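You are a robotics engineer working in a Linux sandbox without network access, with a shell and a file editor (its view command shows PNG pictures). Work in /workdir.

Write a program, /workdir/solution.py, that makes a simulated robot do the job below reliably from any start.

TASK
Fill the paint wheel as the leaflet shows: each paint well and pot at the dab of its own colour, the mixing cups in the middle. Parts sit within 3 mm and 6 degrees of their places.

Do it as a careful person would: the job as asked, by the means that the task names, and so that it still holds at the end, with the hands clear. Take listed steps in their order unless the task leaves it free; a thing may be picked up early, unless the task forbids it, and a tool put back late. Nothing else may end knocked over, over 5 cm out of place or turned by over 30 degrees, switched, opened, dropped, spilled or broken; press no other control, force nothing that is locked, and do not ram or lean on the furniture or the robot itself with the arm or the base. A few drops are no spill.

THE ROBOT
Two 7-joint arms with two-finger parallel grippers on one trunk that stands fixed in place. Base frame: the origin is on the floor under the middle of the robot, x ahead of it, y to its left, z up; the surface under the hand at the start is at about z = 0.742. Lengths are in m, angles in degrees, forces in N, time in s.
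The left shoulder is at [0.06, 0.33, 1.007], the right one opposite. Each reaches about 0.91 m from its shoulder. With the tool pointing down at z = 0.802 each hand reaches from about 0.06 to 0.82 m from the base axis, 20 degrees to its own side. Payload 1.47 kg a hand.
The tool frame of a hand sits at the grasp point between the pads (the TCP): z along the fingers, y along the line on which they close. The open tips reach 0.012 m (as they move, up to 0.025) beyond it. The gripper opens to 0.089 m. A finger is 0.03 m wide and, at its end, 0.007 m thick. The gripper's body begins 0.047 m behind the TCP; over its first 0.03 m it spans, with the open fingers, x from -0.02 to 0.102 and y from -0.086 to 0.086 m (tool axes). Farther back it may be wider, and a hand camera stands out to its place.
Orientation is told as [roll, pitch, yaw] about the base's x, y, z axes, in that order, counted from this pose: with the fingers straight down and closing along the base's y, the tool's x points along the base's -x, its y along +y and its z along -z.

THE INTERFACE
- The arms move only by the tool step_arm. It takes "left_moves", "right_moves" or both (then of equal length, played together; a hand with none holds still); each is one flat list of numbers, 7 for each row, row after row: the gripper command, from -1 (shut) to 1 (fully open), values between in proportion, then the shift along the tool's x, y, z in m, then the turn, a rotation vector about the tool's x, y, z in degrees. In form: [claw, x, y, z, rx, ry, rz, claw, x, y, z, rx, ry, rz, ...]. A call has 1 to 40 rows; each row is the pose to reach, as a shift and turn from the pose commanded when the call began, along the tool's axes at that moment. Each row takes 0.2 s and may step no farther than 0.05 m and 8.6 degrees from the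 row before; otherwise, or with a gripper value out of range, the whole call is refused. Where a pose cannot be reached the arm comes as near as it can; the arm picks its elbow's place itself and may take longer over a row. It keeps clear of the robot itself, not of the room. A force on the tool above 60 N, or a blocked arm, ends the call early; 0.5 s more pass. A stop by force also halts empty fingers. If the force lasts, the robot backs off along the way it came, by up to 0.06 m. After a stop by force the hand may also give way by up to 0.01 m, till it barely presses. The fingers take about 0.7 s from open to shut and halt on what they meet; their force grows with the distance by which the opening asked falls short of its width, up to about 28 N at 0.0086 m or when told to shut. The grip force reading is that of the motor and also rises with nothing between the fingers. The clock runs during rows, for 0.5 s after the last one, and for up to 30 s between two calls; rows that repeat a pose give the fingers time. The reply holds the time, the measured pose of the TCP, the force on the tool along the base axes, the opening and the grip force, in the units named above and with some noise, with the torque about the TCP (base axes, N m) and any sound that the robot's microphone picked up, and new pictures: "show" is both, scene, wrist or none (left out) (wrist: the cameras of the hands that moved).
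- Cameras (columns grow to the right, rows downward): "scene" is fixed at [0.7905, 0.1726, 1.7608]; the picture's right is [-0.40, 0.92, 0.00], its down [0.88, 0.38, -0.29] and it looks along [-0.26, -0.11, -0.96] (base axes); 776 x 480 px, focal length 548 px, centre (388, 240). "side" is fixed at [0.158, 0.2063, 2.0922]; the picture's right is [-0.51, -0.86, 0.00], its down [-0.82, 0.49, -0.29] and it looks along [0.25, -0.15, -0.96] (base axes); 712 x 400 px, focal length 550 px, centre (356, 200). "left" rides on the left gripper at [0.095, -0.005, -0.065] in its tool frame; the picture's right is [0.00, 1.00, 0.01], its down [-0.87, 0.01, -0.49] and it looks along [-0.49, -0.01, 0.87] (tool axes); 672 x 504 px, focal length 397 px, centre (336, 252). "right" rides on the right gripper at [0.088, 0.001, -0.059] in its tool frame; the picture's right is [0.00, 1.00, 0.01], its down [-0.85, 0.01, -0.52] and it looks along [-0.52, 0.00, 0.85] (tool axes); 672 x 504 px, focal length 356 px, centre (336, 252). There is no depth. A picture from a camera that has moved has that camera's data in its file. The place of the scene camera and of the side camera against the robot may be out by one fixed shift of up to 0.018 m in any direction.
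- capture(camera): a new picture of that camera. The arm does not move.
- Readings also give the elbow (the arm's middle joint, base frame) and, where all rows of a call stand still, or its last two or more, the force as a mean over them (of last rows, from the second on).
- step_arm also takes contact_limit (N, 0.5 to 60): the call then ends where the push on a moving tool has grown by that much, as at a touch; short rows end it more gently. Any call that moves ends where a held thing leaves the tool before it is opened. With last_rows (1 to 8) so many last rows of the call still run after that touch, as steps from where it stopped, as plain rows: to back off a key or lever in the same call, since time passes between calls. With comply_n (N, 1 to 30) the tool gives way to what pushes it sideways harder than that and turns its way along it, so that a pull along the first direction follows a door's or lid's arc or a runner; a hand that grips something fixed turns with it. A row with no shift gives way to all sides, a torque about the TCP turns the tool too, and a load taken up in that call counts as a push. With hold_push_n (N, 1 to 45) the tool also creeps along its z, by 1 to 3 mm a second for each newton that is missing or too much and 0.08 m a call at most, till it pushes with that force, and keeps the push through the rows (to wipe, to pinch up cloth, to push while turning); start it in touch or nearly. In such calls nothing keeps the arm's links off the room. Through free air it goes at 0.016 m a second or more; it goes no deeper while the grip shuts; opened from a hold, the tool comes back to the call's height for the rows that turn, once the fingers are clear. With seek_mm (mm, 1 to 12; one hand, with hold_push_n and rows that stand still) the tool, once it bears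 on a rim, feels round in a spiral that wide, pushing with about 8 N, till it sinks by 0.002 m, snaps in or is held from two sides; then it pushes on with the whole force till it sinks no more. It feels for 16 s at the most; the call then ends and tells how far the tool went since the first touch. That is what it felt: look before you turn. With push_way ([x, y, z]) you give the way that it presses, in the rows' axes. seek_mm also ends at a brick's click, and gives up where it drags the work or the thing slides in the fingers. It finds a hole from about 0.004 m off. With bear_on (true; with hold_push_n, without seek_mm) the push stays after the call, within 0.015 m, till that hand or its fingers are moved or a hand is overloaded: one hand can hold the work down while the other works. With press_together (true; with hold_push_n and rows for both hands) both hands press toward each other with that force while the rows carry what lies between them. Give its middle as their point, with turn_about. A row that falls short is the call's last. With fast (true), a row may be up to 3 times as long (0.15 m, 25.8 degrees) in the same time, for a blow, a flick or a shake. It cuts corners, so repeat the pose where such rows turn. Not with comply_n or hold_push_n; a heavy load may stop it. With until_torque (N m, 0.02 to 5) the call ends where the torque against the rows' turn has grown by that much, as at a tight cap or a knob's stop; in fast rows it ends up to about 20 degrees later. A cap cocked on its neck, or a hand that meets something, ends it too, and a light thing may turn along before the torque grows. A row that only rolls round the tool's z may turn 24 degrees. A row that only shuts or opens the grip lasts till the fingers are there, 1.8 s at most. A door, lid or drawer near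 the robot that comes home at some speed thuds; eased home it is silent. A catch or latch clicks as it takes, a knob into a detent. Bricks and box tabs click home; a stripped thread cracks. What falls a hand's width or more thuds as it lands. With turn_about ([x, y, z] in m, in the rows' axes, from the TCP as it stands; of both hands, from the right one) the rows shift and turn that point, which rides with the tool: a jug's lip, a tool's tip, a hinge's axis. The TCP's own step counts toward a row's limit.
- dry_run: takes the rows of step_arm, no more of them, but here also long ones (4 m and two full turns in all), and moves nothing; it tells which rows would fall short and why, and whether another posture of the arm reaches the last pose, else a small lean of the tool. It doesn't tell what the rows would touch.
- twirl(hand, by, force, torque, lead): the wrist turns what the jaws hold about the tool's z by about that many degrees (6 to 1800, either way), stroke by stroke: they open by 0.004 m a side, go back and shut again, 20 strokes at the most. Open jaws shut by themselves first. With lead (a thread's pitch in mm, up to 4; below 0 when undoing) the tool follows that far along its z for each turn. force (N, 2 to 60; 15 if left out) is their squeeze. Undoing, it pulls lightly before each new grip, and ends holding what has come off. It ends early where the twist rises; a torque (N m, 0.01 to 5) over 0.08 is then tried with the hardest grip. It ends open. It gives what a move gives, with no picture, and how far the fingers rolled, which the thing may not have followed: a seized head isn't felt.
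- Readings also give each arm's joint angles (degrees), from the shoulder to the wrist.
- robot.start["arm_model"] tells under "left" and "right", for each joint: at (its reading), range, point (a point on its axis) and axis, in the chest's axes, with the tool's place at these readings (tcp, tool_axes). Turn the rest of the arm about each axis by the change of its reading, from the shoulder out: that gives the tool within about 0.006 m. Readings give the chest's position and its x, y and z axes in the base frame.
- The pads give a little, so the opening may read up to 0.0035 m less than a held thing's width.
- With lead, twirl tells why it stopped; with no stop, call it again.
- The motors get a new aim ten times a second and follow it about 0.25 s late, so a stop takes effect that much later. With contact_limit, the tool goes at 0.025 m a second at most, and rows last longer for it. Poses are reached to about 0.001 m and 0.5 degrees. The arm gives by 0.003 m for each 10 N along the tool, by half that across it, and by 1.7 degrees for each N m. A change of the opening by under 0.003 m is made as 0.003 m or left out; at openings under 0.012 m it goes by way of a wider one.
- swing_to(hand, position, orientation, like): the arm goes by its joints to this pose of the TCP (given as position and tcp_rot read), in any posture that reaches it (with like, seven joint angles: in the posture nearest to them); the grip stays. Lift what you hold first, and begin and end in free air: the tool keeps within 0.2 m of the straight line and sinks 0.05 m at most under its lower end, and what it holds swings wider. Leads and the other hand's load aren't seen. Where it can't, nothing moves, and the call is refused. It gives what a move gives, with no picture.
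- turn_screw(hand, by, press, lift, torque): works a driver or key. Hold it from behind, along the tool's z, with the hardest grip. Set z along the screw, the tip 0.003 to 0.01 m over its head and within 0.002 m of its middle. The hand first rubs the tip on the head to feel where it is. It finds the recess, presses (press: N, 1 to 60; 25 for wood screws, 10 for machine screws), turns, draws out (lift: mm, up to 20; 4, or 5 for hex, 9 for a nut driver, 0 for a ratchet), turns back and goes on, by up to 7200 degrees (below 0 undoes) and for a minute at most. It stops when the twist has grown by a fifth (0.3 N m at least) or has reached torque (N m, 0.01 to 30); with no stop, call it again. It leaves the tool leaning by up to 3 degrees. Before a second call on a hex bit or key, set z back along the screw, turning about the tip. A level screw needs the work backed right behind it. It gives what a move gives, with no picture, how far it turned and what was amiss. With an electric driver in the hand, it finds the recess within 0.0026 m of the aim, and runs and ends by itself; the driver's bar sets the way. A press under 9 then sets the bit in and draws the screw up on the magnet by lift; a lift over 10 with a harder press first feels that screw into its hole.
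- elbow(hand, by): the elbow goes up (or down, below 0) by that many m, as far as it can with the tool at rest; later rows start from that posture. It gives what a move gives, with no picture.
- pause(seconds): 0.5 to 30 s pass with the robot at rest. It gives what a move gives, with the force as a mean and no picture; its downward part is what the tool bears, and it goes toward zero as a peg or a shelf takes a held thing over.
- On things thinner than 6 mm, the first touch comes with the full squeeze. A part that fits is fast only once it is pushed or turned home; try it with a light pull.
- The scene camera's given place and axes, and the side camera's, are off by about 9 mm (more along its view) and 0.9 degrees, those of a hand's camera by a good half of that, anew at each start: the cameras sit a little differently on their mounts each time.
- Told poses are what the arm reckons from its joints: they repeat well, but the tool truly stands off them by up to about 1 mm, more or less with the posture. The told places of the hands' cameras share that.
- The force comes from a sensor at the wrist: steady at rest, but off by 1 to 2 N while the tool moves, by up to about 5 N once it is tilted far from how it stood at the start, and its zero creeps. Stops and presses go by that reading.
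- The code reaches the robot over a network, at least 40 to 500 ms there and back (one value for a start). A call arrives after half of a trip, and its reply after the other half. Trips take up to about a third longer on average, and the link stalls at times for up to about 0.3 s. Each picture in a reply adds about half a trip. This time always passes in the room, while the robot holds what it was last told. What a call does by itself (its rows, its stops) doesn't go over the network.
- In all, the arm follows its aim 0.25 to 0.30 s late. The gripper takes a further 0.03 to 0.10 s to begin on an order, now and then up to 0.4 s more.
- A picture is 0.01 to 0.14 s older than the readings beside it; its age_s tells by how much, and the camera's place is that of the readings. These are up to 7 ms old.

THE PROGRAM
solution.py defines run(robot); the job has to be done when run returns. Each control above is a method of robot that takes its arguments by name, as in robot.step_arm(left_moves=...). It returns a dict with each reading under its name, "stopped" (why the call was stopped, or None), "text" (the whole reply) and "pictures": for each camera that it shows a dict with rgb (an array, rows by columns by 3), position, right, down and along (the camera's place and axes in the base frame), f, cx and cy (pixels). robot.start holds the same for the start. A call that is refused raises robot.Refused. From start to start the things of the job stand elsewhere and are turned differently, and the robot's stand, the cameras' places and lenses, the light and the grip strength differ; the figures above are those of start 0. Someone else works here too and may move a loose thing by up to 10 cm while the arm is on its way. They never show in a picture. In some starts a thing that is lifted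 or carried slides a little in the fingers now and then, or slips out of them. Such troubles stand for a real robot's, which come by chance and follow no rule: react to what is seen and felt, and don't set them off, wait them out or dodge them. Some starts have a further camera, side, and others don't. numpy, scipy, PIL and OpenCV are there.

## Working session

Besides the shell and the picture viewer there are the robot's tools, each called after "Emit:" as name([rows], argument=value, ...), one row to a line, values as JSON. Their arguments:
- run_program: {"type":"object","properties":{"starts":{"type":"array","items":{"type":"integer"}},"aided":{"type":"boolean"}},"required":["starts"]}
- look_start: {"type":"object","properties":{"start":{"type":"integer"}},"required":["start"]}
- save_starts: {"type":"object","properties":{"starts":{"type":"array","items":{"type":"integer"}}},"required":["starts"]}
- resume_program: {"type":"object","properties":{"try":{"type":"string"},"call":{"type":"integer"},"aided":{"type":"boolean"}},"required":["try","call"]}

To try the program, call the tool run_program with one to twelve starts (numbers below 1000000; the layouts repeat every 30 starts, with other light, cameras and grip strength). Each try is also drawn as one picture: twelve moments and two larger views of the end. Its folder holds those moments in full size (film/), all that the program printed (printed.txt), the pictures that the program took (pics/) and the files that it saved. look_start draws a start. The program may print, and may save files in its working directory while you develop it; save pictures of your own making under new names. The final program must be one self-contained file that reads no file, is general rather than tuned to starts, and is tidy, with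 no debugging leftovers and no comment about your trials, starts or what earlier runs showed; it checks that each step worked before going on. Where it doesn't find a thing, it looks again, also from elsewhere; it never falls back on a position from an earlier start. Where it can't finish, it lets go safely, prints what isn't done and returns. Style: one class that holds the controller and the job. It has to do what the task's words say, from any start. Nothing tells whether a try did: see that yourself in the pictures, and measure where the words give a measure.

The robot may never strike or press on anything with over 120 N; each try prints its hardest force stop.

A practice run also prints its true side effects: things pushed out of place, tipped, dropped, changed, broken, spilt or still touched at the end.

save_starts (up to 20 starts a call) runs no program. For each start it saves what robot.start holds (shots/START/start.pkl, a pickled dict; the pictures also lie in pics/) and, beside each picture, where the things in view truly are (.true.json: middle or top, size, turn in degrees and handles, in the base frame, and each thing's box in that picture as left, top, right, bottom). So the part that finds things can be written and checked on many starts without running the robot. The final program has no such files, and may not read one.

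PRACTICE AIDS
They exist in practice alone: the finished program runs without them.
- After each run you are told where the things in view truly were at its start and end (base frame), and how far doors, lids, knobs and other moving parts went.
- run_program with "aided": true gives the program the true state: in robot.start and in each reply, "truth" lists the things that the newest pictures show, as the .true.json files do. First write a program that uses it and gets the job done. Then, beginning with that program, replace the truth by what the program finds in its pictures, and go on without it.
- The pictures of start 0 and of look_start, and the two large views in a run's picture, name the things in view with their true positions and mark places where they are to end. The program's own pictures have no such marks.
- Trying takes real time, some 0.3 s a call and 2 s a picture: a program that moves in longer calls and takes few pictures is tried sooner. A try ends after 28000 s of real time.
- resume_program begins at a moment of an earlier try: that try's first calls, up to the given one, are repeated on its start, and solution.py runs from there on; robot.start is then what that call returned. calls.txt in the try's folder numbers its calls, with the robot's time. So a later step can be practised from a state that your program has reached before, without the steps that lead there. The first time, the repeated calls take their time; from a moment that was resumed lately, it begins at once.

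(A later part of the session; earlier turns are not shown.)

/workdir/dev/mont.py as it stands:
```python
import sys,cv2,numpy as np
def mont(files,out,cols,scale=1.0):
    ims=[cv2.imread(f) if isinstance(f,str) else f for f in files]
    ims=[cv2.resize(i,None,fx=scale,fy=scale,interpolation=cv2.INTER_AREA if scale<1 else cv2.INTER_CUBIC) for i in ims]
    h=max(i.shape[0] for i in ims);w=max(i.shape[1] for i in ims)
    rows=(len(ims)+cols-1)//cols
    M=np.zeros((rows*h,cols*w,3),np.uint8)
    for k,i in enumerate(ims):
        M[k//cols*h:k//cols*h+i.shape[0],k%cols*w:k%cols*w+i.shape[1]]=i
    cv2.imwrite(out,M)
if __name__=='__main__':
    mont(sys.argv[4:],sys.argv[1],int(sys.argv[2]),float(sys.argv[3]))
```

View /workdir/view/a.png

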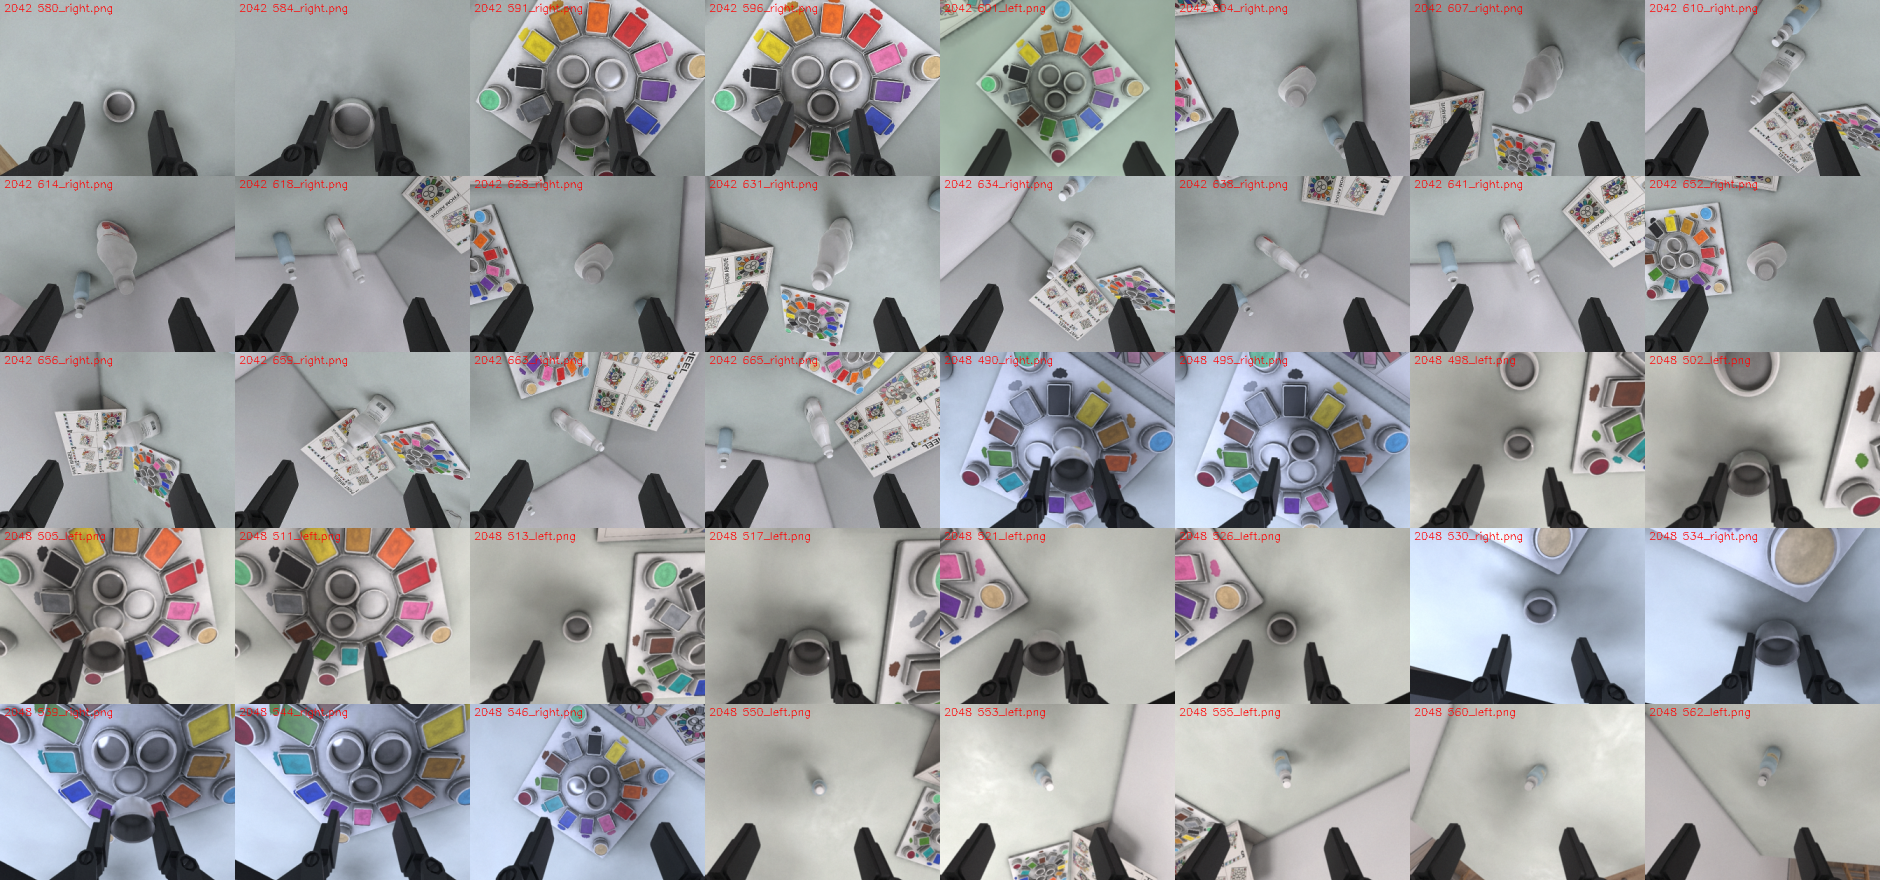

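```bash
cd /workdir && sed -n 1270,1666p solution.py
```

```text
            self.park(hand)
        overviews = [self.look(camera) for camera in self.fixed_cameras]
        if not self.spot_wheel(overviews) and not self.spot_wheel(views):
            return False
        sightings = [each for each in map(self.sight_wheel, overviews + views) if each]
        if not sightings:
            return False
        self.calibrate(sightings)
        for view in views + overviews:
            self.set_mount(view, self.mount[view.camera])
        self.find_leaflet(views + overviews)
        self.update_parts(views)
        for view in overviews:
            self.align_camera(view)
        if len(self.located()) < len(self.parts):
            self.update_parts(views + overviews)
        masks = [self.unexplained(view) for view in views + overviews]
        self.find_table_bounds(views + overviews, masks)
        self.find_tall_things(views + overviews, masks)
        for hand in HANDS:
            close = self.close_views(hand, self.wheel[0], (-90, 0, 90), (12, 24))
            sightings += [each for each in map(self.sight_wheel, close) if each]
        self.calibrate(sightings)
        return True

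    def seated(self):
        return [part for part in self.parts if part.seat]

    def follow_wheel(self, view, hidden=()):
        """Updates where the wheel lies on the table; tells whether the view shows it."""
        mask = view.clear.copy()
        for hull in hidden:
            self.blot(view, mask, hull)
        model, slack = self.wheel_model(self.seated()), (0.002, 0.002, 0.0005, 0.1, 0.1, 1)
        fit = self.fit([view], model, self.wheel, slack, (0.002, 0.0012, 0.0008), [mask])
        if fit.quality < 0.4 or fit.agreeing < 15:
            match = self.match_dabs(view, self.wheel[0], 0.13,
                                    self.bearing(self.wheel[1][:, 0]) + np.arange(-45, 45.1, 1.5), [self.scale])
            fit = self.fit([view], model, match.pose, slack, (0.005, 0.003, 0.002, 0.0008), [mask])
            if fit.quality < 0.4 or fit.agreeing < 60:
                return False
        self.wheel = np.r_[fit.pose[0][:2], self.wheel[0][2]], self.turn(self.bearing(fit.pose[1][:, 0]) * UP)
        for part in self.seated():
            part.pose = self.seated_pose(part.seat)
        return True

    def sits_in(self, view, seat):
        """Whether the view shows a part lying flat in this seat."""
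        pose = self.seated_pose(seat)
        fit = self.fit([view], self.rim_model(seat.kind), pose, (0.002, 0.002, 0.002, 4, 4, 3), (0.002, 0.001, 0.0008))
        return fit.quality > 0.55 and self.fills(seat, fit.pose)

    def fills(self, seat, pose):
        """Whether a part at this pose lies flat in the seat."""
        return np.linalg.norm(pose[0] - self.seated_pose(seat)[0]) < 0.0025 and self.tilt(pose[1]) < 4

    def nearer_hand(self, place):
        return min(HANDS, key=lambda hand: np.linalg.norm(place - self.shoulder[hand]))

    @staticmethod
    def lose(part, place):
        """Forgets a part's pose and notes where to start looking for it."""
        part.pose, part.seat, part.lost_at = None, None, place

    def look_round(self, part, place):
        """Looks for a part from several sides of a place, however it may lie there."""
        place, views = np.r_[place[:2], self.table + 0.025], []
        for twists, leans, depth in LOOKING_ROUNDS:
            for view in self.close_views(self.nearer_hand(place), place - depth * UP, twists, leans):
                views.append(view)
                self.follow_wheel(view)
            if views and self.place_by(views, part, place):
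                return

    def place_by(self, views, part, place):
        """Takes a lost part's pose from views of the place round it; tells whether they show it."""
        self.update_parts(views, place[:2] - 0.15, place[:2] + 0.15)
        flat, part.pose = part.pose and self.painted_side(views, part, part.pose), None
        part.pose = self.find_tumbled(views, part, flat[0] if flat else place) or flat
        for seat in self.seats:
            if part.pose and seat.name == part.name and self.fills(seat, part.pose):
                part.seat, part.pose = seat, self.seated_pose(seat)
        return bool(part.pose)

    def search(self, part):
        """Looks for a lost part: where it was last, then from afar, then all over the table from near by."""
        last = self.wheel[0] if part.lost_at is None else part.lost_at
        self.look_round(part, last)
        if not part.pose:
            for hand in HANDS:
                self.park(hand)
            self.update_parts([self.look(camera) for camera in self.fixed_cameras])
            if part.pose:
                self.look_round(part, part.pose[0])
        places = self.sheet((0.41, -0.44), (0.9, 0.45), self.table, 0.22).reshape(-1, 3)
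        for place in sorted(places[self.room_gap(places) > 0], key=lambda place: np.linalg.norm(place - last)):
            if not part.pose:
                self.look_round(part, place)

    # ------------------------------------------------------------------ moving a part

    def still_there(self, hand, part):
        """Whether the hand's camera shows the part, if it faces its top; poses in view are updated."""
        view, top = self.look(hand), part.pose[0]
        if self.unit(view.place - top) @ part.pose[1][:, 2] < 0.25:
            return True
        if not self.on_table(part):
            fit = self.fit([view], self.rim_model(part.kind), part.pose, (0.002, 0.002, 0.0005, 1, 1, 3))
            part.pose = fit.pose
            return fit.quality > 0.5
        return any(each is part for each in self.update_parts([view], top[:2] - 0.13, top[:2] + 0.13))

    def approach(self, move):
        """Brings the hand over the move's part and looks; tells whether the planned grip still suits."""
        hand, part, before = move.hand, move.part, move.part.pose
        self.jaws[hand] = move.width + 0.004 + np.clip(move.take_room, 0.002, 0.012)
        if not self.park(self.other(hand)) or not self.travel(hand, move.take + HOVER * LIFT):
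            part.failed_moves.append(move)
            return False
        if not self.still_there(hand, part):
            self.lose(part, before[0])
            return False
        turn = self.wrap(self.bearing(part.pose[1] @ before[1][0]), 180) * (part.kind == "well")
        swivel = self.turn(turn * UP)
        move.take = self.pose_from(part.pose[0] + swivel @ (move.take[:3] - before[0]),
                                   swivel @ self.tool_axes(move.take), move.take[5])
        return np.linalg.norm(part.pose[0] - before[0]) < 0.005 and abs(turn) < 5

    def take(self, move):
        """Picks the move's part up; tells whether the hand holds it."""
        hand, part = move.hand, move.part
        unhindered = (self.step(hand, self.line(self.hand_pose(hand), move.take + 0.025 * LIFT, 0.6))
                      and self.step(hand, self.line(self.hand_pose(hand), move.take, 0.1), contact_limit=5))
        if unhindered or np.linalg.norm(self.tool(hand)[0] - move.take[:3]) < 0.002:
            self.set_jaws(hand, move.width - SQUEEZE)
        place, axes = self.tool(hand)
        move.origin, move.hold = part.pose, ((part.pose[0] - place) @ axes * (1, 0, 1), axes.T @ part.pose[1])
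        move.seen = move.hold[0]
        self.lose(part, place)
        if self.holds(move):
            self.held_pose(self.look(hand), move, 0.001, 0.0002)
        else:
            part.failed_moves.append(move)
            self.set_jaws(hand, max(move.width, self.reading[hand + "_opening"]) + 0.004)
        self.rise(hand)
        return self.holds(move)

    def holds(self, move):
        """Whether the jaws are shut on something as wide as the move's part."""
        return self.jaws[move.hand] < move.width and -0.005 < self.reading[move.hand + "_opening"] - move.width < 0.003

    def rise(self, hand):
        pose = self.hand_pose(hand)
        self.step(hand, pose + np.outer((0.004, 0.011, 0.022, 0.042, HOVER, HOVER), LIFT))

    def held_pose(self, view, move, level, downward):
        """Where the held part is, if it may have shifted about that far since the hand's camera last showed it."""
        place, axes = self.tool(move.hand)
        before, rotation = place + axes @ move.seen, axes @ move.hold[1]
        model = self.edge_model(move.part.kind, (before, rotation), view.place)
        ray, across = self.unit(before - view.place), self.unit(np.cross(axes[:, 1], UP))
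        leeway = np.diag((level, level, downward)) ** 2
        doubt = np.linalg.inv(leeway + 0.0003 ** 2 * np.eye(3) + 0.003 ** 2 * np.outer(ray, ray))
        starts = np.vstack([np.outer((0, 0.7, 1.4, 2.1, 2.8), -downward * UP),
                            np.outer((-2, -1, 1, 2), level * across)])
        fits = [self.fit([view], model, (before + start, rotation), (0.0002,) * 3 + (0.1,) * 3, (0.0012, 0.0008),
                         [np.ones_like(view.clear)]) for start in starts]
        shifts = np.array([fit.pose[0] - before for fit in fits])
        shift = shifts[np.argmax([fit.quality for fit in fits] - 0.02 * (shifts @ doubt * shifts).sum(1))]
        move.seen = move.seen + shift @ axes
        move.hold = move.hold[0] + leeway @ doubt @ shift @ axes, move.hold[1]
        return place + axes @ move.hold[0], rotation

    def aim(self, move, held):
        """The hand pose that brings the held part from its present pose to the move's target."""
        place, axes = self.tool(move.hand)
        target, correction = move.target, self.tool_axes(move.leave) @ axes.T
        if move.seat:
            target, correction = self.seated_pose(move.seat), self.levelling(held[1])
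            yaw = self.bearing(target[1][:, 0]) - self.bearing(correction @ held[1][:, 0])
            correction = self.turn(self.wrap(yaw, 180) * (move.part.kind == "well") * UP) @ correction
        return self.pose_from(target[0] + correction @ (place - held[0]), correction @ axes,
                              self.hand_pose(move.hand)[5])

    def lower(self, move):
        """Carries the held part over its target, looks, and lowers it; tells whether it came all the way down."""
        hand = move.hand
        for height in (HOVER, 2.5 * HOVER):
            if not self.travel(hand, move.leave + height * LIFT) or not self.holds(move):
                return False
            view = self.look(hand)
            held = self.held_pose(view, move, 0.0003, 0.0025)
            if not move.seat or self.follow_wheel(view, [self.hull(move.part.kind, held, 0.002)]):
                break
        move.leave = self.aim(move, held)
        above = move.leave + HOVER * LIFT
        if np.linalg.norm((above - self.hand_pose(hand)) / ROW) > 1 and not self.travel(hand, above):
            return False
        unloaded = self.reading[hand + "_ft_force"][2]
        if self.step(hand, self.line(self.hand_pose(hand), move.leave + 0.02 * LIFT, 0.6)):
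            self.step(hand, move.leave + np.outer(np.r_[0.016, 0.012, 0.009:-0.002:-0.0015], LIFT), contact_limit=8)
        for radius in (0.001, 0.002, 0.003):
            if move.seat and 0.002 < self.tool(hand)[0][2] - move.leave[2] < 0.009:
                self.wriggle(hand, radius, max(unloaded + 4, 1))
        return self.tool(hand)[0][2] - move.leave[2] < (0.003 if move.seat else 0.007)

    def wriggle(self, hand, radius, force):
        """Circles once under a light downward push, so that a part caught on a seat's wall slips in."""
        poses = np.array([self.hand_pose(hand)] * 16)
        poses[2:-2, :3] += radius * self.toward(np.arange(12) * 36.0)
        self.step(hand, poses, hold_push_n=force, push_way=(-UP @ self.tool(hand)[1]).tolist())

    def let_go(self, hand):
        """Lowers whatever the hand holds till it bears on something, and leaves it there."""
        if self.reading[hand + "_opening"] > self.jaws[hand] + 0.002:
            pose = self.hand_pose(hand)
            self.step(hand, self.line(pose, pose + (self.table + 0.028 - pose[2]) * LIFT, 0.5), contact_limit=5)
            self.set_jaws(hand, self.reading[hand + "_opening"] + 0.005)
            self.rise(hand)

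    def put(self, move):
        """Sets the held part down at the move's target, or else where it came from, and looks where it is."""
        hand, part = move.hand, move.part
        for attempt in range(5):
            if attempt == 3:
                move.seat, move.target, move.leave, move.leave_room = None, move.origin, move.take, move.take_room
            down = self.lower(move)
            part.lost_at = self.tool(hand)[0]
            if down:
                self.set_jaws(hand, move.width + 0.003 + np.clip(move.leave_room, 0.001, 0.006))
            if part.lost_at[2] < move.leave[2] + HOVER / 2:
                self.rise(hand)
            if not self.holds(move):
                break
        self.let_go(hand)
        if down:
            view = self.look(hand)
            if not move.seat:
                self.update_parts([view], move.target[0][:2] - 0.05, move.target[0][:2] + 0.05)
                return
            part.seat, part.pose = move.seat, self.seated_pose(move.seat)
            self.follow_wheel(view)
            if not self.sits_in(view, move.seat):
                self.lose(part, part.pose[0])

    # ------------------------------------------------------------------ bottles in the way

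    def find_cap(self, place):
        """The middle of the cap or mouth of the bottle that stands near a place, or None."""
        place, step, border = np.r_[place[:2], self.table + 0.17], 0.0025, 13
        views = list(self.close_views(self.nearer_hand(place), place, (0, 70, 130, -70, -130), (24, 12, 12, 12, 12)))
        if len(views) < 2:
            return None
        grid = self.sheet(place[:2] - 0.125, place[:2] + 0.125, self.table, step)
        grid = grid + np.arange(0.06, 0.3, step)[:, None, None, None] * UP
        spokes, caps = self.toward(np.arange(0, 360, 22.5)), grid[(slice(border, -border),) * 3]
        field = self.edge_field(views, grid)
        layers = [self.edge_strength(field, np.cross(UP, spoke)) for spoke in spokes]
        score = np.max([self.shifted_mean(layers, np.roll(radius * spokes, 1, 1) / step, border)
                        for radius in CAP_RADII], 0)
        score *= self.room_gap(caps - 0.05 * UP) < 0.012
        best = np.unravel_index((score + caps[..., 2]).argmax(), score.shape)
        return caps[best] if score[best] > 0.2 else None

    def mark_bottle(self, cap, present):
        """Enters a bottle among the tall things, or takes it out."""
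        cells = np.moveaxis(np.indices(self.tall.shape), 0, -1) * CELL + np.r_[SPACE_LOW, self.table]
        if present:
            self.tall = np.minimum(self.tall, self.bottle_gap(cells, cap))
        else:
            self.set_tall((self.tall < 0) & (self.bottle_gap(cells, cap + UP) > 0.05))

    def bottle_route(self, hand, cap, goals):
        """Hand poses that take a bottle straight to the first of the goals with a clear way, or None."""
        outward = self.unit((cap - self.shoulder[hand]) * (1, 1, 0))
        for goal in goals:
            caps = np.linspace(cap, np.r_[goal[:2], cap[2]], 16)
            track = caps[3:] + (self.table - cap[2]) * UP
            if np.min([self.kit_gap(track, None), self.leaflet_gap(track), self.edge_gap(track),
                       self.room_gap(track + 0.1 * UP)]) < BOTTLE_RADIUS + 0.004:
                continue
            for lean in range(0, 45, 4):
                poses = np.array([np.r_[each - 0.013 * UP, lean * outward[:2], self.bearing(outward)] for each in caps])
                room = self.freedom(hand, np.vstack([poses, poses + HOVER * LIFT]))
                if room.gap.min() > 0.005 and room.spare.min() > 8:
                    return poses
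        return None

    def shift_bottle(self, cap, goals):
        """Carries a bottle by its cap, just clear of the table, toward one of the goals; returns where it ends."""
        hand, tall = self.nearer_hand(cap), self.tall
        self.mark_bottle(cap, False)
        poses, self.tall = self.bottle_route(hand, cap, goals), tall
        if poses is None or not self.travel(hand, poses[0] + HOVER * LIFT):
            return cap
        if self.step(hand, self.line(self.hand_pose(hand), poses[0], 0.1), contact_limit=4):
            self.set_jaws(hand, 0)
            if self.reading[hand + "_opening"] > 0.006:
                if self.step(hand, poses[np.r_[0, :len(poses), -1]] + 0.007 * LIFT):
                    self.step(hand, self.line(self.hand_pose(hand), poses[-1], 0.03), contact_limit=6)
                self.mark_bottle(cap, False)
                cap = np.r_[self.tool(hand)[0][:2], cap[2]]
                self.mark_bottle(cap, True)
            self.set_jaws(hand, FULL_OPENING)
        self.rise(hand)
        return cap

    def make_way(self, part, seat):
        """Sets aside a bottle that keeps the hands from a part or from its seat; tells whether it did."""
        tall, self.tall = self.tall, np.ones_like(self.tall)
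        move, self.tall = self.plan_move(part, seat), tall
        if np.isinf(move.cost):
            return False
        middles, radii = self.arm_balls(move.hand, self.posture(move.hand, np.array([move.take, move.leave])))
        home = self.find_cap(middles.reshape(-1, 3)[(self.room_gap(middles) - radii).argmin()])
        if home is None:
            return False
        goals = home + self.sheet((-0.18, -0.18), (0.19, 0.19), 0, 0.02).reshape(-1, 3)
        gaps = (self.bottle_gap(middles, goals[:, None, None]) - radii).min((1, 2))
        order = np.argsort(0.2 * np.linalg.norm(goals - home, axis=1) - np.minimum(gaps, 0.035))
        cap = self.shift_bottle(home, goals[order][gaps[order] > 0.005])
        if cap is not home:
            self.set_aside.append(Record(home=home, cap=cap))
        return cap is not home

    def put_back(self, bottle):
        """Returns a bottle to where it stood; tells whether it is there."""
        for _ in range(3):
            cap = self.find_cap(bottle.cap)
            bottle.cap = self.shift_bottle(bottle.cap if cap is None else cap, [bottle.home])
            if np.linalg.norm((bottle.cap - bottle.home)[:2]) < 0.01:
                return True
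        return False

    # ------------------------------------------------------------------ the job

    def fill(self, seat):
        """Works on a seat till its part sits in it, or can't be brought there."""
        for _ in range(10):
            if any(part.seat is seat for part in self.parts):
                return
            loose = [part for part in self.parts if part.name == seat.name and not part.seat]
            for part in loose:
                if not part.pose:
                    self.search(part)
            if any(part.seat for part in loose):
                continue
            moves = [self.plan_move(part, seat) for part in loose if part.pose]
            move = min(moves, key=lambda move: move.cost, default=None)
            if not move or np.isinf(move.cost) and not self.make_way(move.part, seat):
                return
            if np.isfinite(move.cost) and self.approach(move) and self.take(move):
                self.put(move)

    def inspect(self):
        """Looks over the wheel, and counts any part as lost that no view shows in its seat."""
        doubtful, above = self.seated(), self.wheel[0] + 0.06 * UP
        for view in self.close_views(self.nearer_hand(above), above, (0, 90, -90), (24, 12, 12)):
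            self.follow_wheel(view)
            doubtful = [part for part in doubtful if not self.sits_in(view, part.seat)]
            if not doubtful:
                break
        for part in doubtful:
            self.lose(part, part.pose[0])

    def fill_wheel(self):
        """Goes through the leaflet's steps, and again for as long as that fills more seats."""
        filled = -1
        while filled < len(self.seated()) < len(self.seats):
            filled = len(self.seated())
            for name in sum(LEAFLET_STEPS, ()):
                seats = [seat for seat in self.seats if seat.name == name]
                for seat in sorted(seats, key=lambda seat: -self.seated_pose(seat)[0][0]):
                    self.fill(seat)
            self.inspect()

    def run(self):
        """Does the job; however it ends, the hands let go and move clear, and what is left is printed."""
        try:
            if self.take_stock() or self.take_stock():
                self.fill_wheel()
            else:
                print("The paint wheel wasn't found.")
            for bottle in reversed(self.set_aside):
                if not self.put_back(bottle):
                    print("A bottle that was in the way isn't back in its place.")
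        except Exception as trouble:
            print(f"The job had to be broken off: {trouble!r}")
        for hand in HANDS:
            self.let_go(hand)
            self.park(hand)
        missing = [f"{part.name} {part.kind}" for part in self.parts if not part.seat]
        print("Not done: " + ", ".join(missing) + "." if missing else "The paint wheel is filled.")


def run(robot):
    PaintWheelJob(robot).run()
```

```bash
cd /workdir && cat > /tmp/ev.py <<'E'
import glob,re,pickle
out={}
for d in sorted(glob.glob('runs/026_start20*'))+sorted(glob.glob('runs/027_start20*')):
    calls=[l.split() for l in open(d+'/calls.txt')]
    pics=[f for f in sorted(glob.glob(d+'/pics/*.png')) if not f.split('/')[-1].startswith('000_')]
    caps=[];gap='';ts=[]
    for c in calls:
        if c[3]=='capture': caps.append((gap,float(c[1]),ts));gap='';ts=[float(c[1])]
        else: gap+='S' if c[3]=='step_arm' else 'w'; ts.append(float(c[1]))
    assert len(caps)==len(pics),(d,len(caps),len(pics))
    # a grasp picture: exactly three steps before it, the middle one slow
    grasp=[i for i,c in enumerate(caps) if c[0]=='SSS' and i>14 and c[2][2]-c[2][1]>1.6 and c[2][1]-c[2][0]<6 and c[2][3]-c[2][2]<2.2]
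    i=grasp[0]-1;cycles=0;odd=[];extra=[]
    while i<len(caps):
        if i+3<len(caps) and caps[i+1][0]=='SSS' and re.fullmatch('S{4,}',caps[i+3][0]):
            cycles+=1
            if len(caps[i+3][0])>4: extra.append((pics[i+3].split('/')[-1][:3],len(caps[i+3][0])-4))
            i+=4
        else: odd.append(i);i+=1
    out[d]=(pics,odd)
    print(d[-4:],'cycles',cycles,'extra steps',extra,'odd',[pics[i].split('/')[-1][:3] for i in odd])
pickle.dump(out,open('/tmp/ev.pkl','wb'))
E
python3 /tmp/ev.py; sed -n 555,620p runs/027_start2042/calls.txt | tr '\n' ';'
```

```text
2022 cycles 20 extra steps [('158', 1), ('395', 1), ('489', 1)] odd ['286', '291', '294', '297', '301', '352', '357', '361', '365', '369', '373', '378', '418', '422', '426', '430', '435', '438', '441', '444', '447', '451', '538']
2023 cycles 21 extra steps [] odd ['467']
2024 cycles 19 extra steps [('383', 1), ('418', 1)] odd ['134', '138', '143', '148', '156', '261', '266', '270', '273', '278', '486']
2025 cycles 19 extra steps [('156', 1), ('177', 1), ('197', 1)] odd ['441']
2026 cycles 20 extra steps [('157', 1), ('175', 1), ('199', 3), ('233', 1), ('581', 2)] odd ['124', '132', '135', '140', '236', '240', '246', '250', '255', '280', '284', '288', '292', '298', '301', '308', '324', '328', '332', '355', '360', '365', '367', '371', '384', '386', '388', '545', '549', '554', '556', '562', '629']
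2027 cycles 21 extra steps [('201', 1), ('357', 1), ('375', 1)] odd ['483']
2028 cycles 19 extra steps [('346', 1)] odd ['277', '281', '285', '291', '297', '450']
2029 cycles 18 extra steps [('352', 1)] odd ['460']
2030 cycles 19 extra steps [] odd ['447']
2031 cycles 21 extra steps [('411', 1)] odd ['477', '480']
2032 cycles 20 extra steps [('396', 3)] odd ['414', '418', '421', '424', '429', '464']
2033 cycles 21 extra steps [('364', 1), ('438', 1)] odd ['401', '405', '411', '414', '418', '487']
2042 cycles 24 extra steps [('141', 1), ('170', 5), ('274', 3), ('500', 1), ('544', 1), ('628', 5), ('652', 5)] odd ['144', '147', '178', '184', '191', '195', '197', '202', '207', '211', '504', '508', '513', '517', '524', '601', '604', '607', '631', '656', '659', '663', '665']
2048 cycles 19 extra steps [] odd ['137', '141', '143', '149', '151', '163', '168', '172', '174', '183', '191', '200', '206', '213', '216', '220', '224', '230', '237', '465', '469', '472', '476', '480', '546', '550', '553', '555', '560', '562']
555 983.3 s step_arm;556 984.5 s swing_to;557 984.6 s capture;558 987.9 s step_arm;559 990.8 s step_arm;560 993.9 s step_arm;561 994.1 s capture;562 997.5 s step_arm;563 998.8 s swing_to;564 999.0 s capture;565 1002.9 s step_arm;566 1006.1 s step_arm;567 1010.2 s step_arm;568 1011.9 s step_arm;569 1016.2 s step_arm;570 1018.1 s step_arm;571 1020.0 s step_arm;572 1021.9 s step_arm;573 1023.5 s step_arm;574 1023.6 s capture;575 1027.1 s step_arm;576 1028.5 s swing_to;577 1028.7 s capture;578 1032.2 s step_arm;579 1033.2 s swing_to;580 1033.4 s capture;581 1036.9 s step_arm;582 1040.0 s step_arm;583 1043.3 s step_arm;584 1043.5 s capture;585 1045.7 s step_arm;586 1047.0 s swing_to;587 1047.1 s capture;588 1051.2 s step_arm;589 1054.3 s step_arm;590 1058.4 s step_arm;591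 1060.1 s step_arm;592 1064.4 s step_arm;593 1066.4 s step_arm;594 1068.0 s step_arm;595 1069.9 s step_arm;596 1071.4 s step_arm;597 1071.6 s capture;598 1074.4 s step_arm;599 1077.0 s step_arm;600 1078.3 s swing_to;601 1078.5 s capture;602 1080.7 s step_arm;603 1081.9 s swing_to;604 1082.1 s capture;605 1085.5 s step_arm;606 1088.7 s step_arm;607 1091.8 s step_arm;608 1092.0 s capture;609 1094.2 s step_arm;610 1094.4 s capture;611 1098.4 s step_arm;612 1101.3 s step_arm;613 1102.7 s swing_to;614 1106.8 s step_arm;615 1108.7 s step_arm;616 1113.1 s step_arm;617 1114.8 s step_arm;618 1116.4 s step_arm;619 1118.3 s step_arm;620 1121.5 s step_arm;
```

```bash
cd /workdir && cat > /tmp/m3.py <<'E'
import sys,glob,cv2,pickle
sys.path.insert(0,'dev')
from mont import mont
ev=pickle.load(open('/tmp/ev.pkl','rb'))
def sheet(keys,out):
    ims=[]
    for d,(pics,odd) in ev.items():
        if d[-4:] not in keys: continue
        lo,hi=keys[d[-4:]]
        odd=[i for i in odd[:-1] if lo<=int(pics[i].split('/')[-1][:3])<=hi]
        idx=sorted({j for i in odd for j in (i-1,i,i+1) if j<len(pics)})
        for j in idx:
            im=cv2.resize(cv2.imread(pics[j]),(224,168),interpolation=cv2.INTER_AREA)
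            cv2.putText(im,d[-4:]+' '+pics[j].split('/')[-1][:5],(3,14),0,0.5,(0,0,255) if j in odd else (255,0,0),1); ims.append(im)
    mont(ims,out,9)
sheet({'2026':(0,999)},'view/a.png')
sheet({'2022':(0,999),'2024':(0,999)},'view/b.png')
sheet({'2028':(0,999),'2032':(0,999),'2033':(0,999),'2042':(0,590),'2048':(0,540)},'view/c.png')
E
python3 /tmp/m3.py
```

```text
(no output)
```

View /workdir/view/a.png

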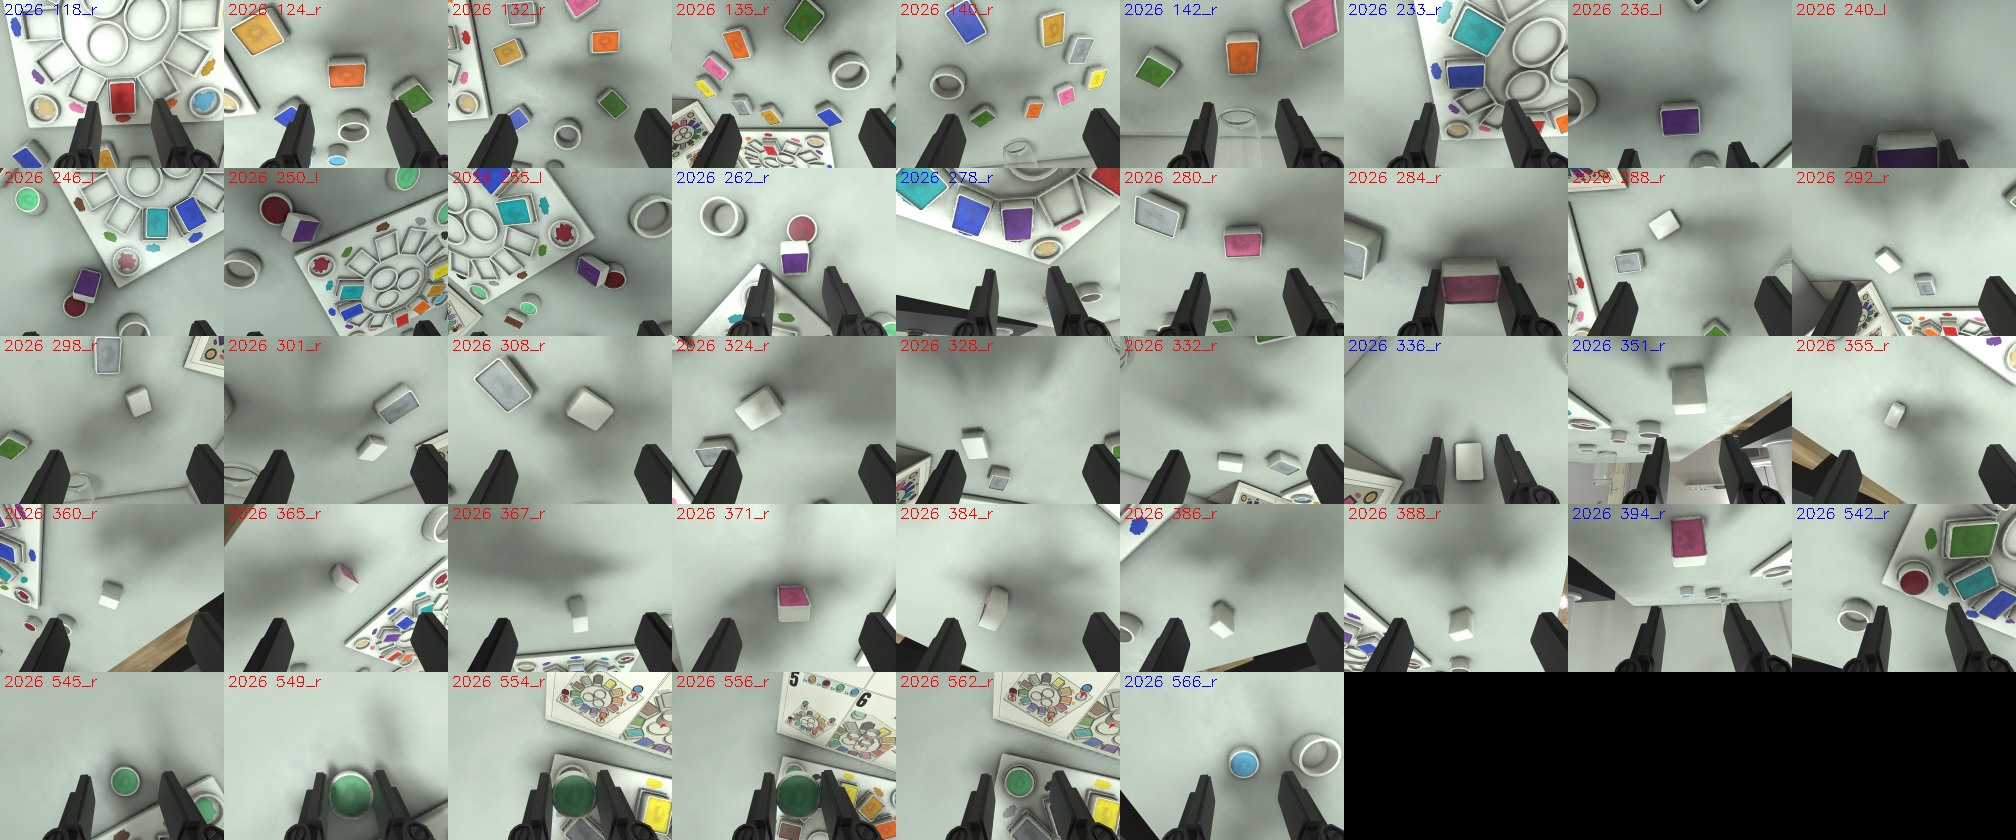

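View /workdir/view/b.png

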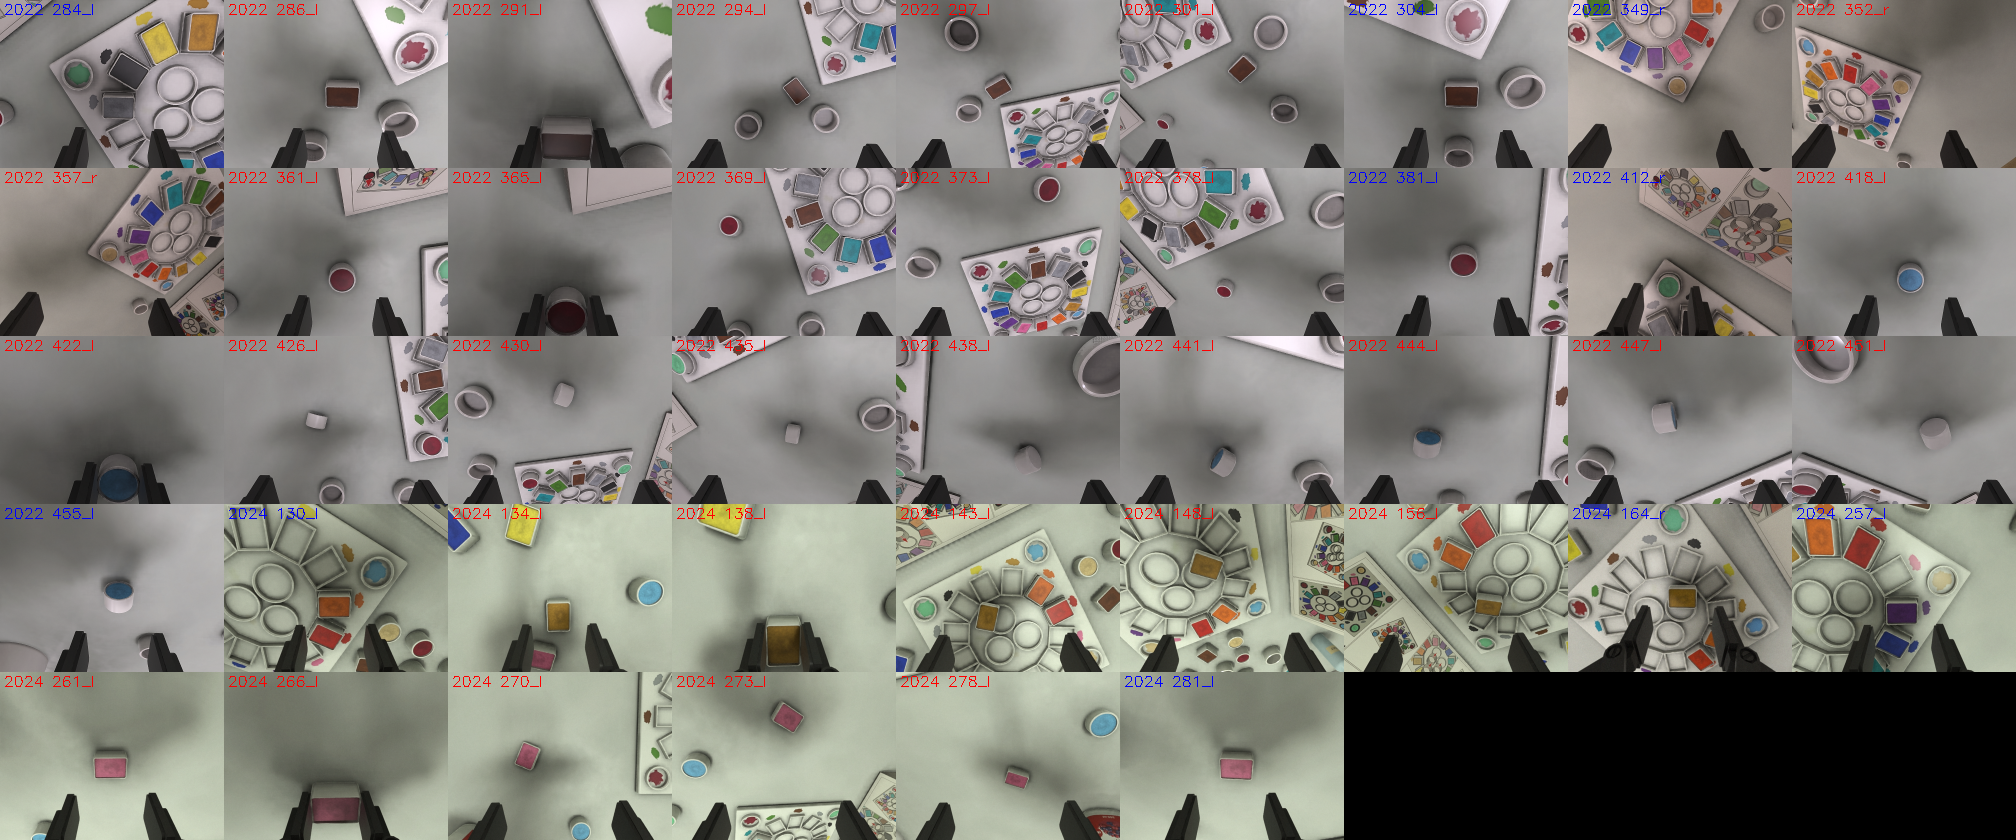

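View /workdir/view/c.png

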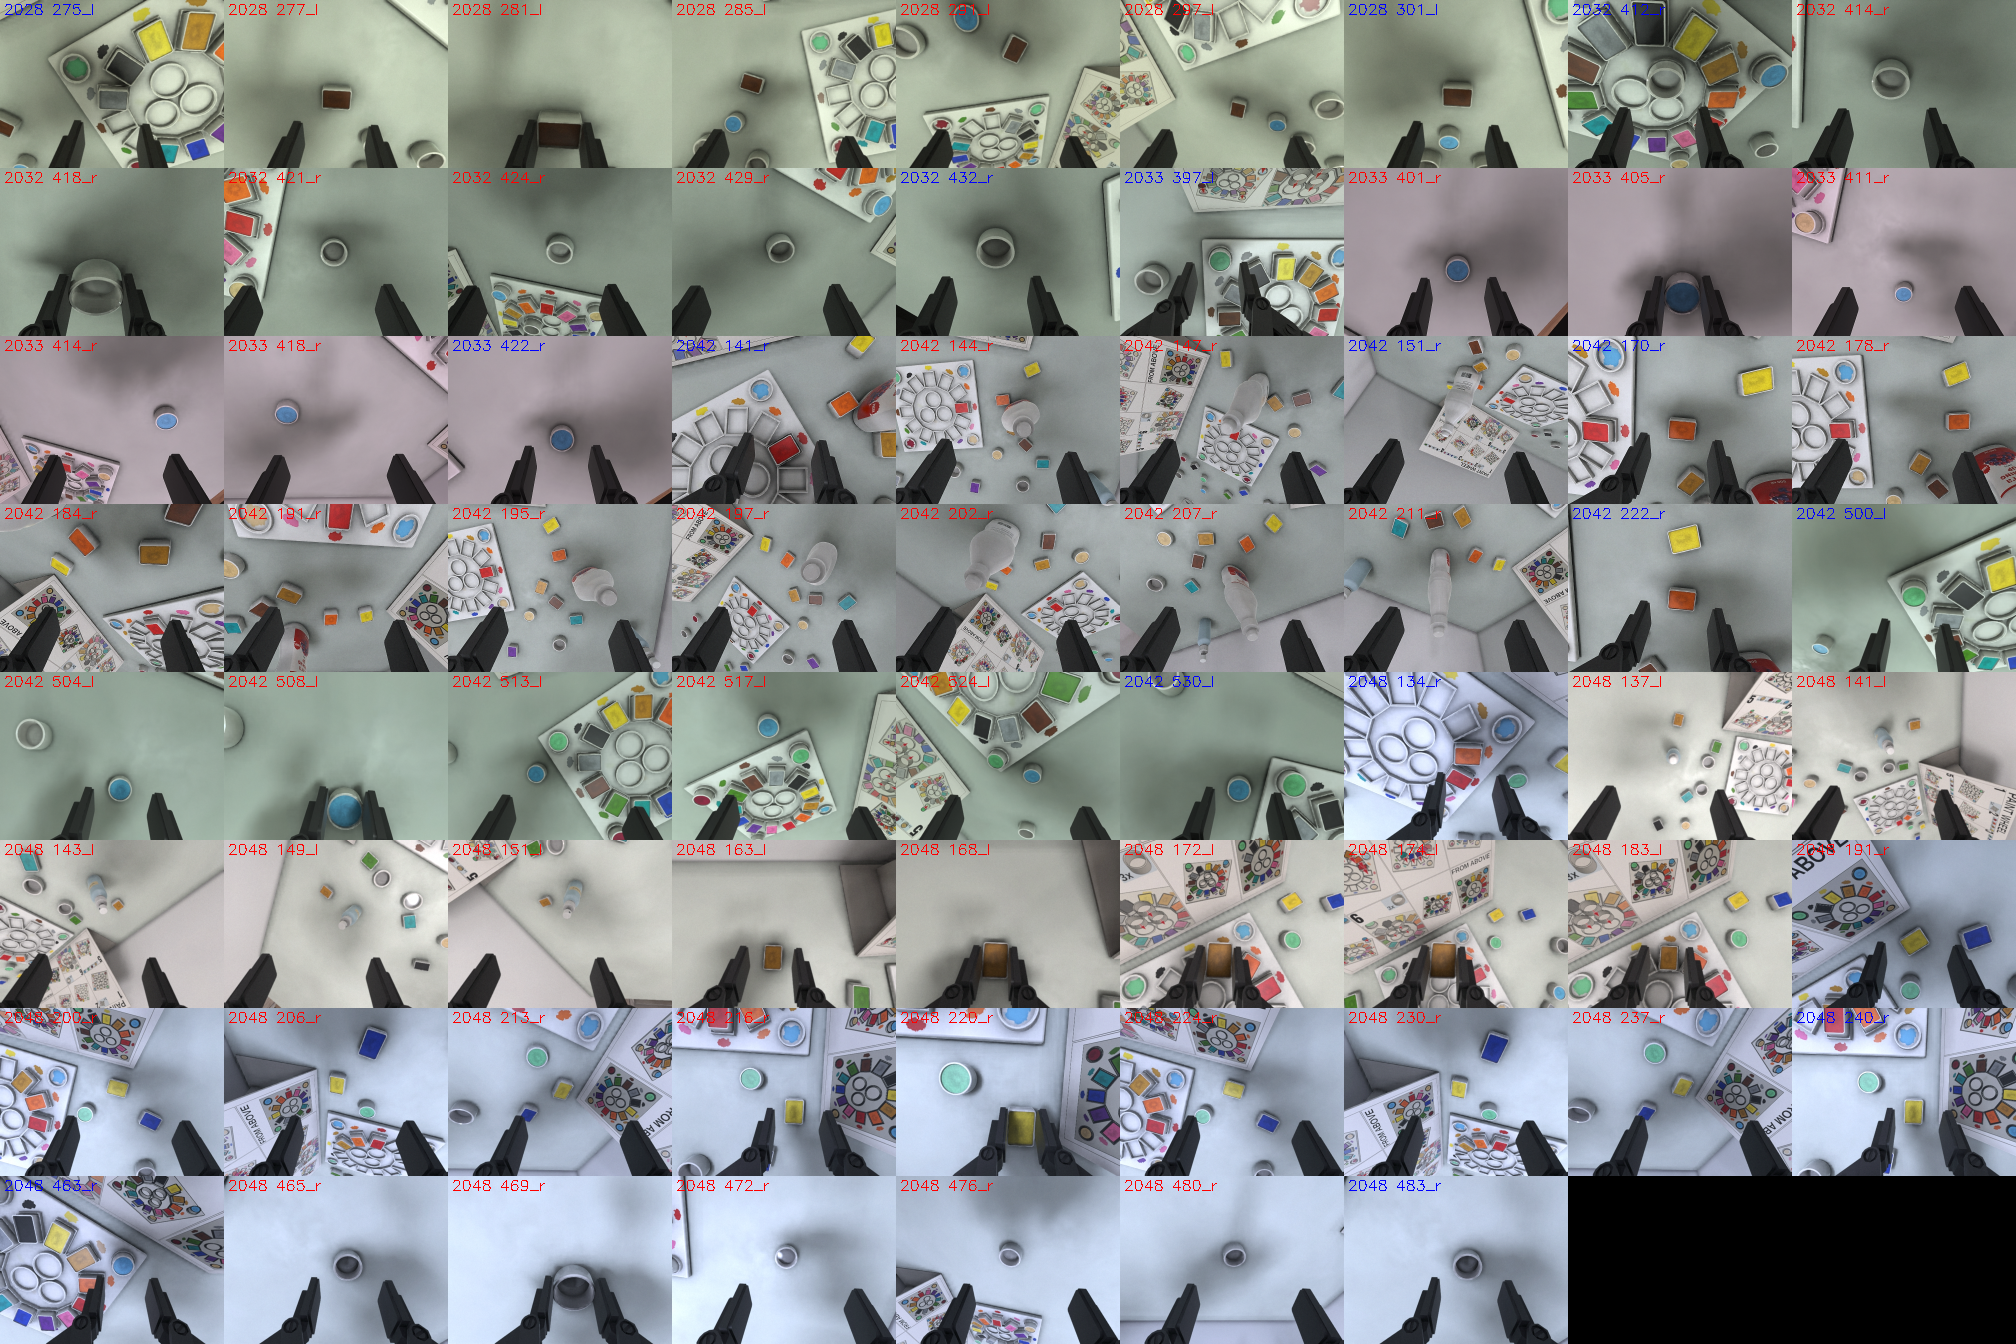

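```bash
cd /workdir && cat > /tmp/m4.py <<'E'
import sys,glob,cv2,numpy as np
sys.path.insert(0,'dev')
from mont import mont
ims=[]
for d,lo,hi in (('runs/026_start2022',330,358),('runs/027_start2042',222,285),('runs/026_start2029',70,135)):
    for f in sorted(glob.glob(d+'/pics/*.png')):
        if lo<=int(f.split('/')[-1][:3])<=hi:
            im=cv2.resize(cv2.imread(f),(240,180),interpolation=cv2.INTER_AREA); cv2.putText(im,d[-4:]+' '+f.split('/')[-1][:5],(3,14),0,0.5,(0,0,255),1); ims.append(im)
mont(ims,'view/a.png',8)
B=[90,60,30,0,330,300,270,240,210,180,150,120,45,135,225]
D={2030:"687 104 740 -89;776 106 752 1;766 61 752 151;733 27 752 -59;689 14 752 91;643 25 752 -119;610 58 752 -149;597 103 752 -179;609 147 752 -29;641 181 752 -59;685 194 752 91;730 183 752 -119;763 151 752 -149;794 1 753 0;790 211 753 0;580 207 753 0",
2031:"675 -89 751 -76;763 -66 762 -166;763 -113 762 165;738 -154 762 -46;697 -178 762 -76;650 -177 762 74;609 -153 762 -135;587 -111 762 -165;587 -64 762 165;610 -24 762 -45;652 0 762 105;699 -1 762 74;740 -25 762 44;805 -166 764 0;752 40 764 0;545 -12 764 0",
2032:"702 -152 745 -109;785 -180 756 161;760 -218 756 131;719 -238 756 102;674 -235 756 -109;635 -210 756 41;615 -169 756 -169;618 -124 756 161;644 -86 756 -49;685 -65 756 101;730 -68 756 71;767 -94 756 41;789 -135 756 11;766 -283 758 0;832 -88 758 0;638 -22 758 0",
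2033:"697 43 759 -98;788 30 771 -8;770 -13 771 -38;731 -43 771 -68;684 -48 771 -98;639 -29 771 -128;611 8 771 -158;605 56 771 172;624 101 771 -38;662 129 771 112;710 136 771 -98;753 116 771 -128;783 78 771 22;789 -79 773 0;819 136 773 0;605 166 773 0",
2042:"688 68 749 -65;764 103 759 -155;772 61 759 -5;757 20 759 145;724 -8 759 -65;681 -16 759 -95;640 -1 759 56;612 32 759 -155;604 75 759 -5;619 116 759 -35;652 144 759 115;695 151 759 -95;736 136 759 -125;819 20 761 0;736 197 761 0;558 114 761 0",
2048:"718 -41 742 -100;803 -56 753 170;785 -97 753 -40;748 -123 753 110;704 -127 753 -100;663 -108 753 50;638 -71 753 20;633 -27 753 170;652 14 753 141;689 40 753 109;733 44 753 -100;774 25 753 50;800 -12 753 -159;801 -158 755 0;835 40 755 0;637 76 755 0"}
for k,s in D.items():
    a=np.array([r.split() for r in s.split(';')],float);w,p=a[0],a[1:]
    R=np.r_[[90]*12,[148.5]*3];ang=np.radians(w[3]+np.array(B));rel=p[:,:2]-w[:2]
    sc=np.median(np.linalg.norm(rel,axis=1)/R)
    e=np.linalg.norm(rel-sc*R[:,None]*np.c_[np.cos(ang),np.sin(ang)],axis=1)
    y=(p[:12,3]-np.degrees(ang[:12])+90)%180-90
    print(k,'scale %.3f worst mm %.1f worst deg %.0f height spread mm %.0f'%(sc,e.max(),abs(y).max(),np.ptp(p[:12,2])))
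E
python3 /tmp/m4.py; grep -nE "open\(|pickle|truth|imwrite|np\.load|np\.save" solution.py; python3 -m py_compile solution.py && echo compiles
```

```text
2030 scale 0.999 worst mm 1.3 worst deg 0 height spread mm 0
2031 scale 1.016 worst mm 1.7 worst deg 1 height spread mm 0
2032 scale 0.976 worst mm 1.4 worst deg 1 height spread mm 0
2033 scale 1.032 worst mm 1.4 worst deg 0 height spread mm 0
2042 scale 0.934 worst mm 1.5 worst deg 1 height spread mm 0
2048 scale 0.959 worst mm 1.4 worst deg 1 height spread mm 0
compiles
```

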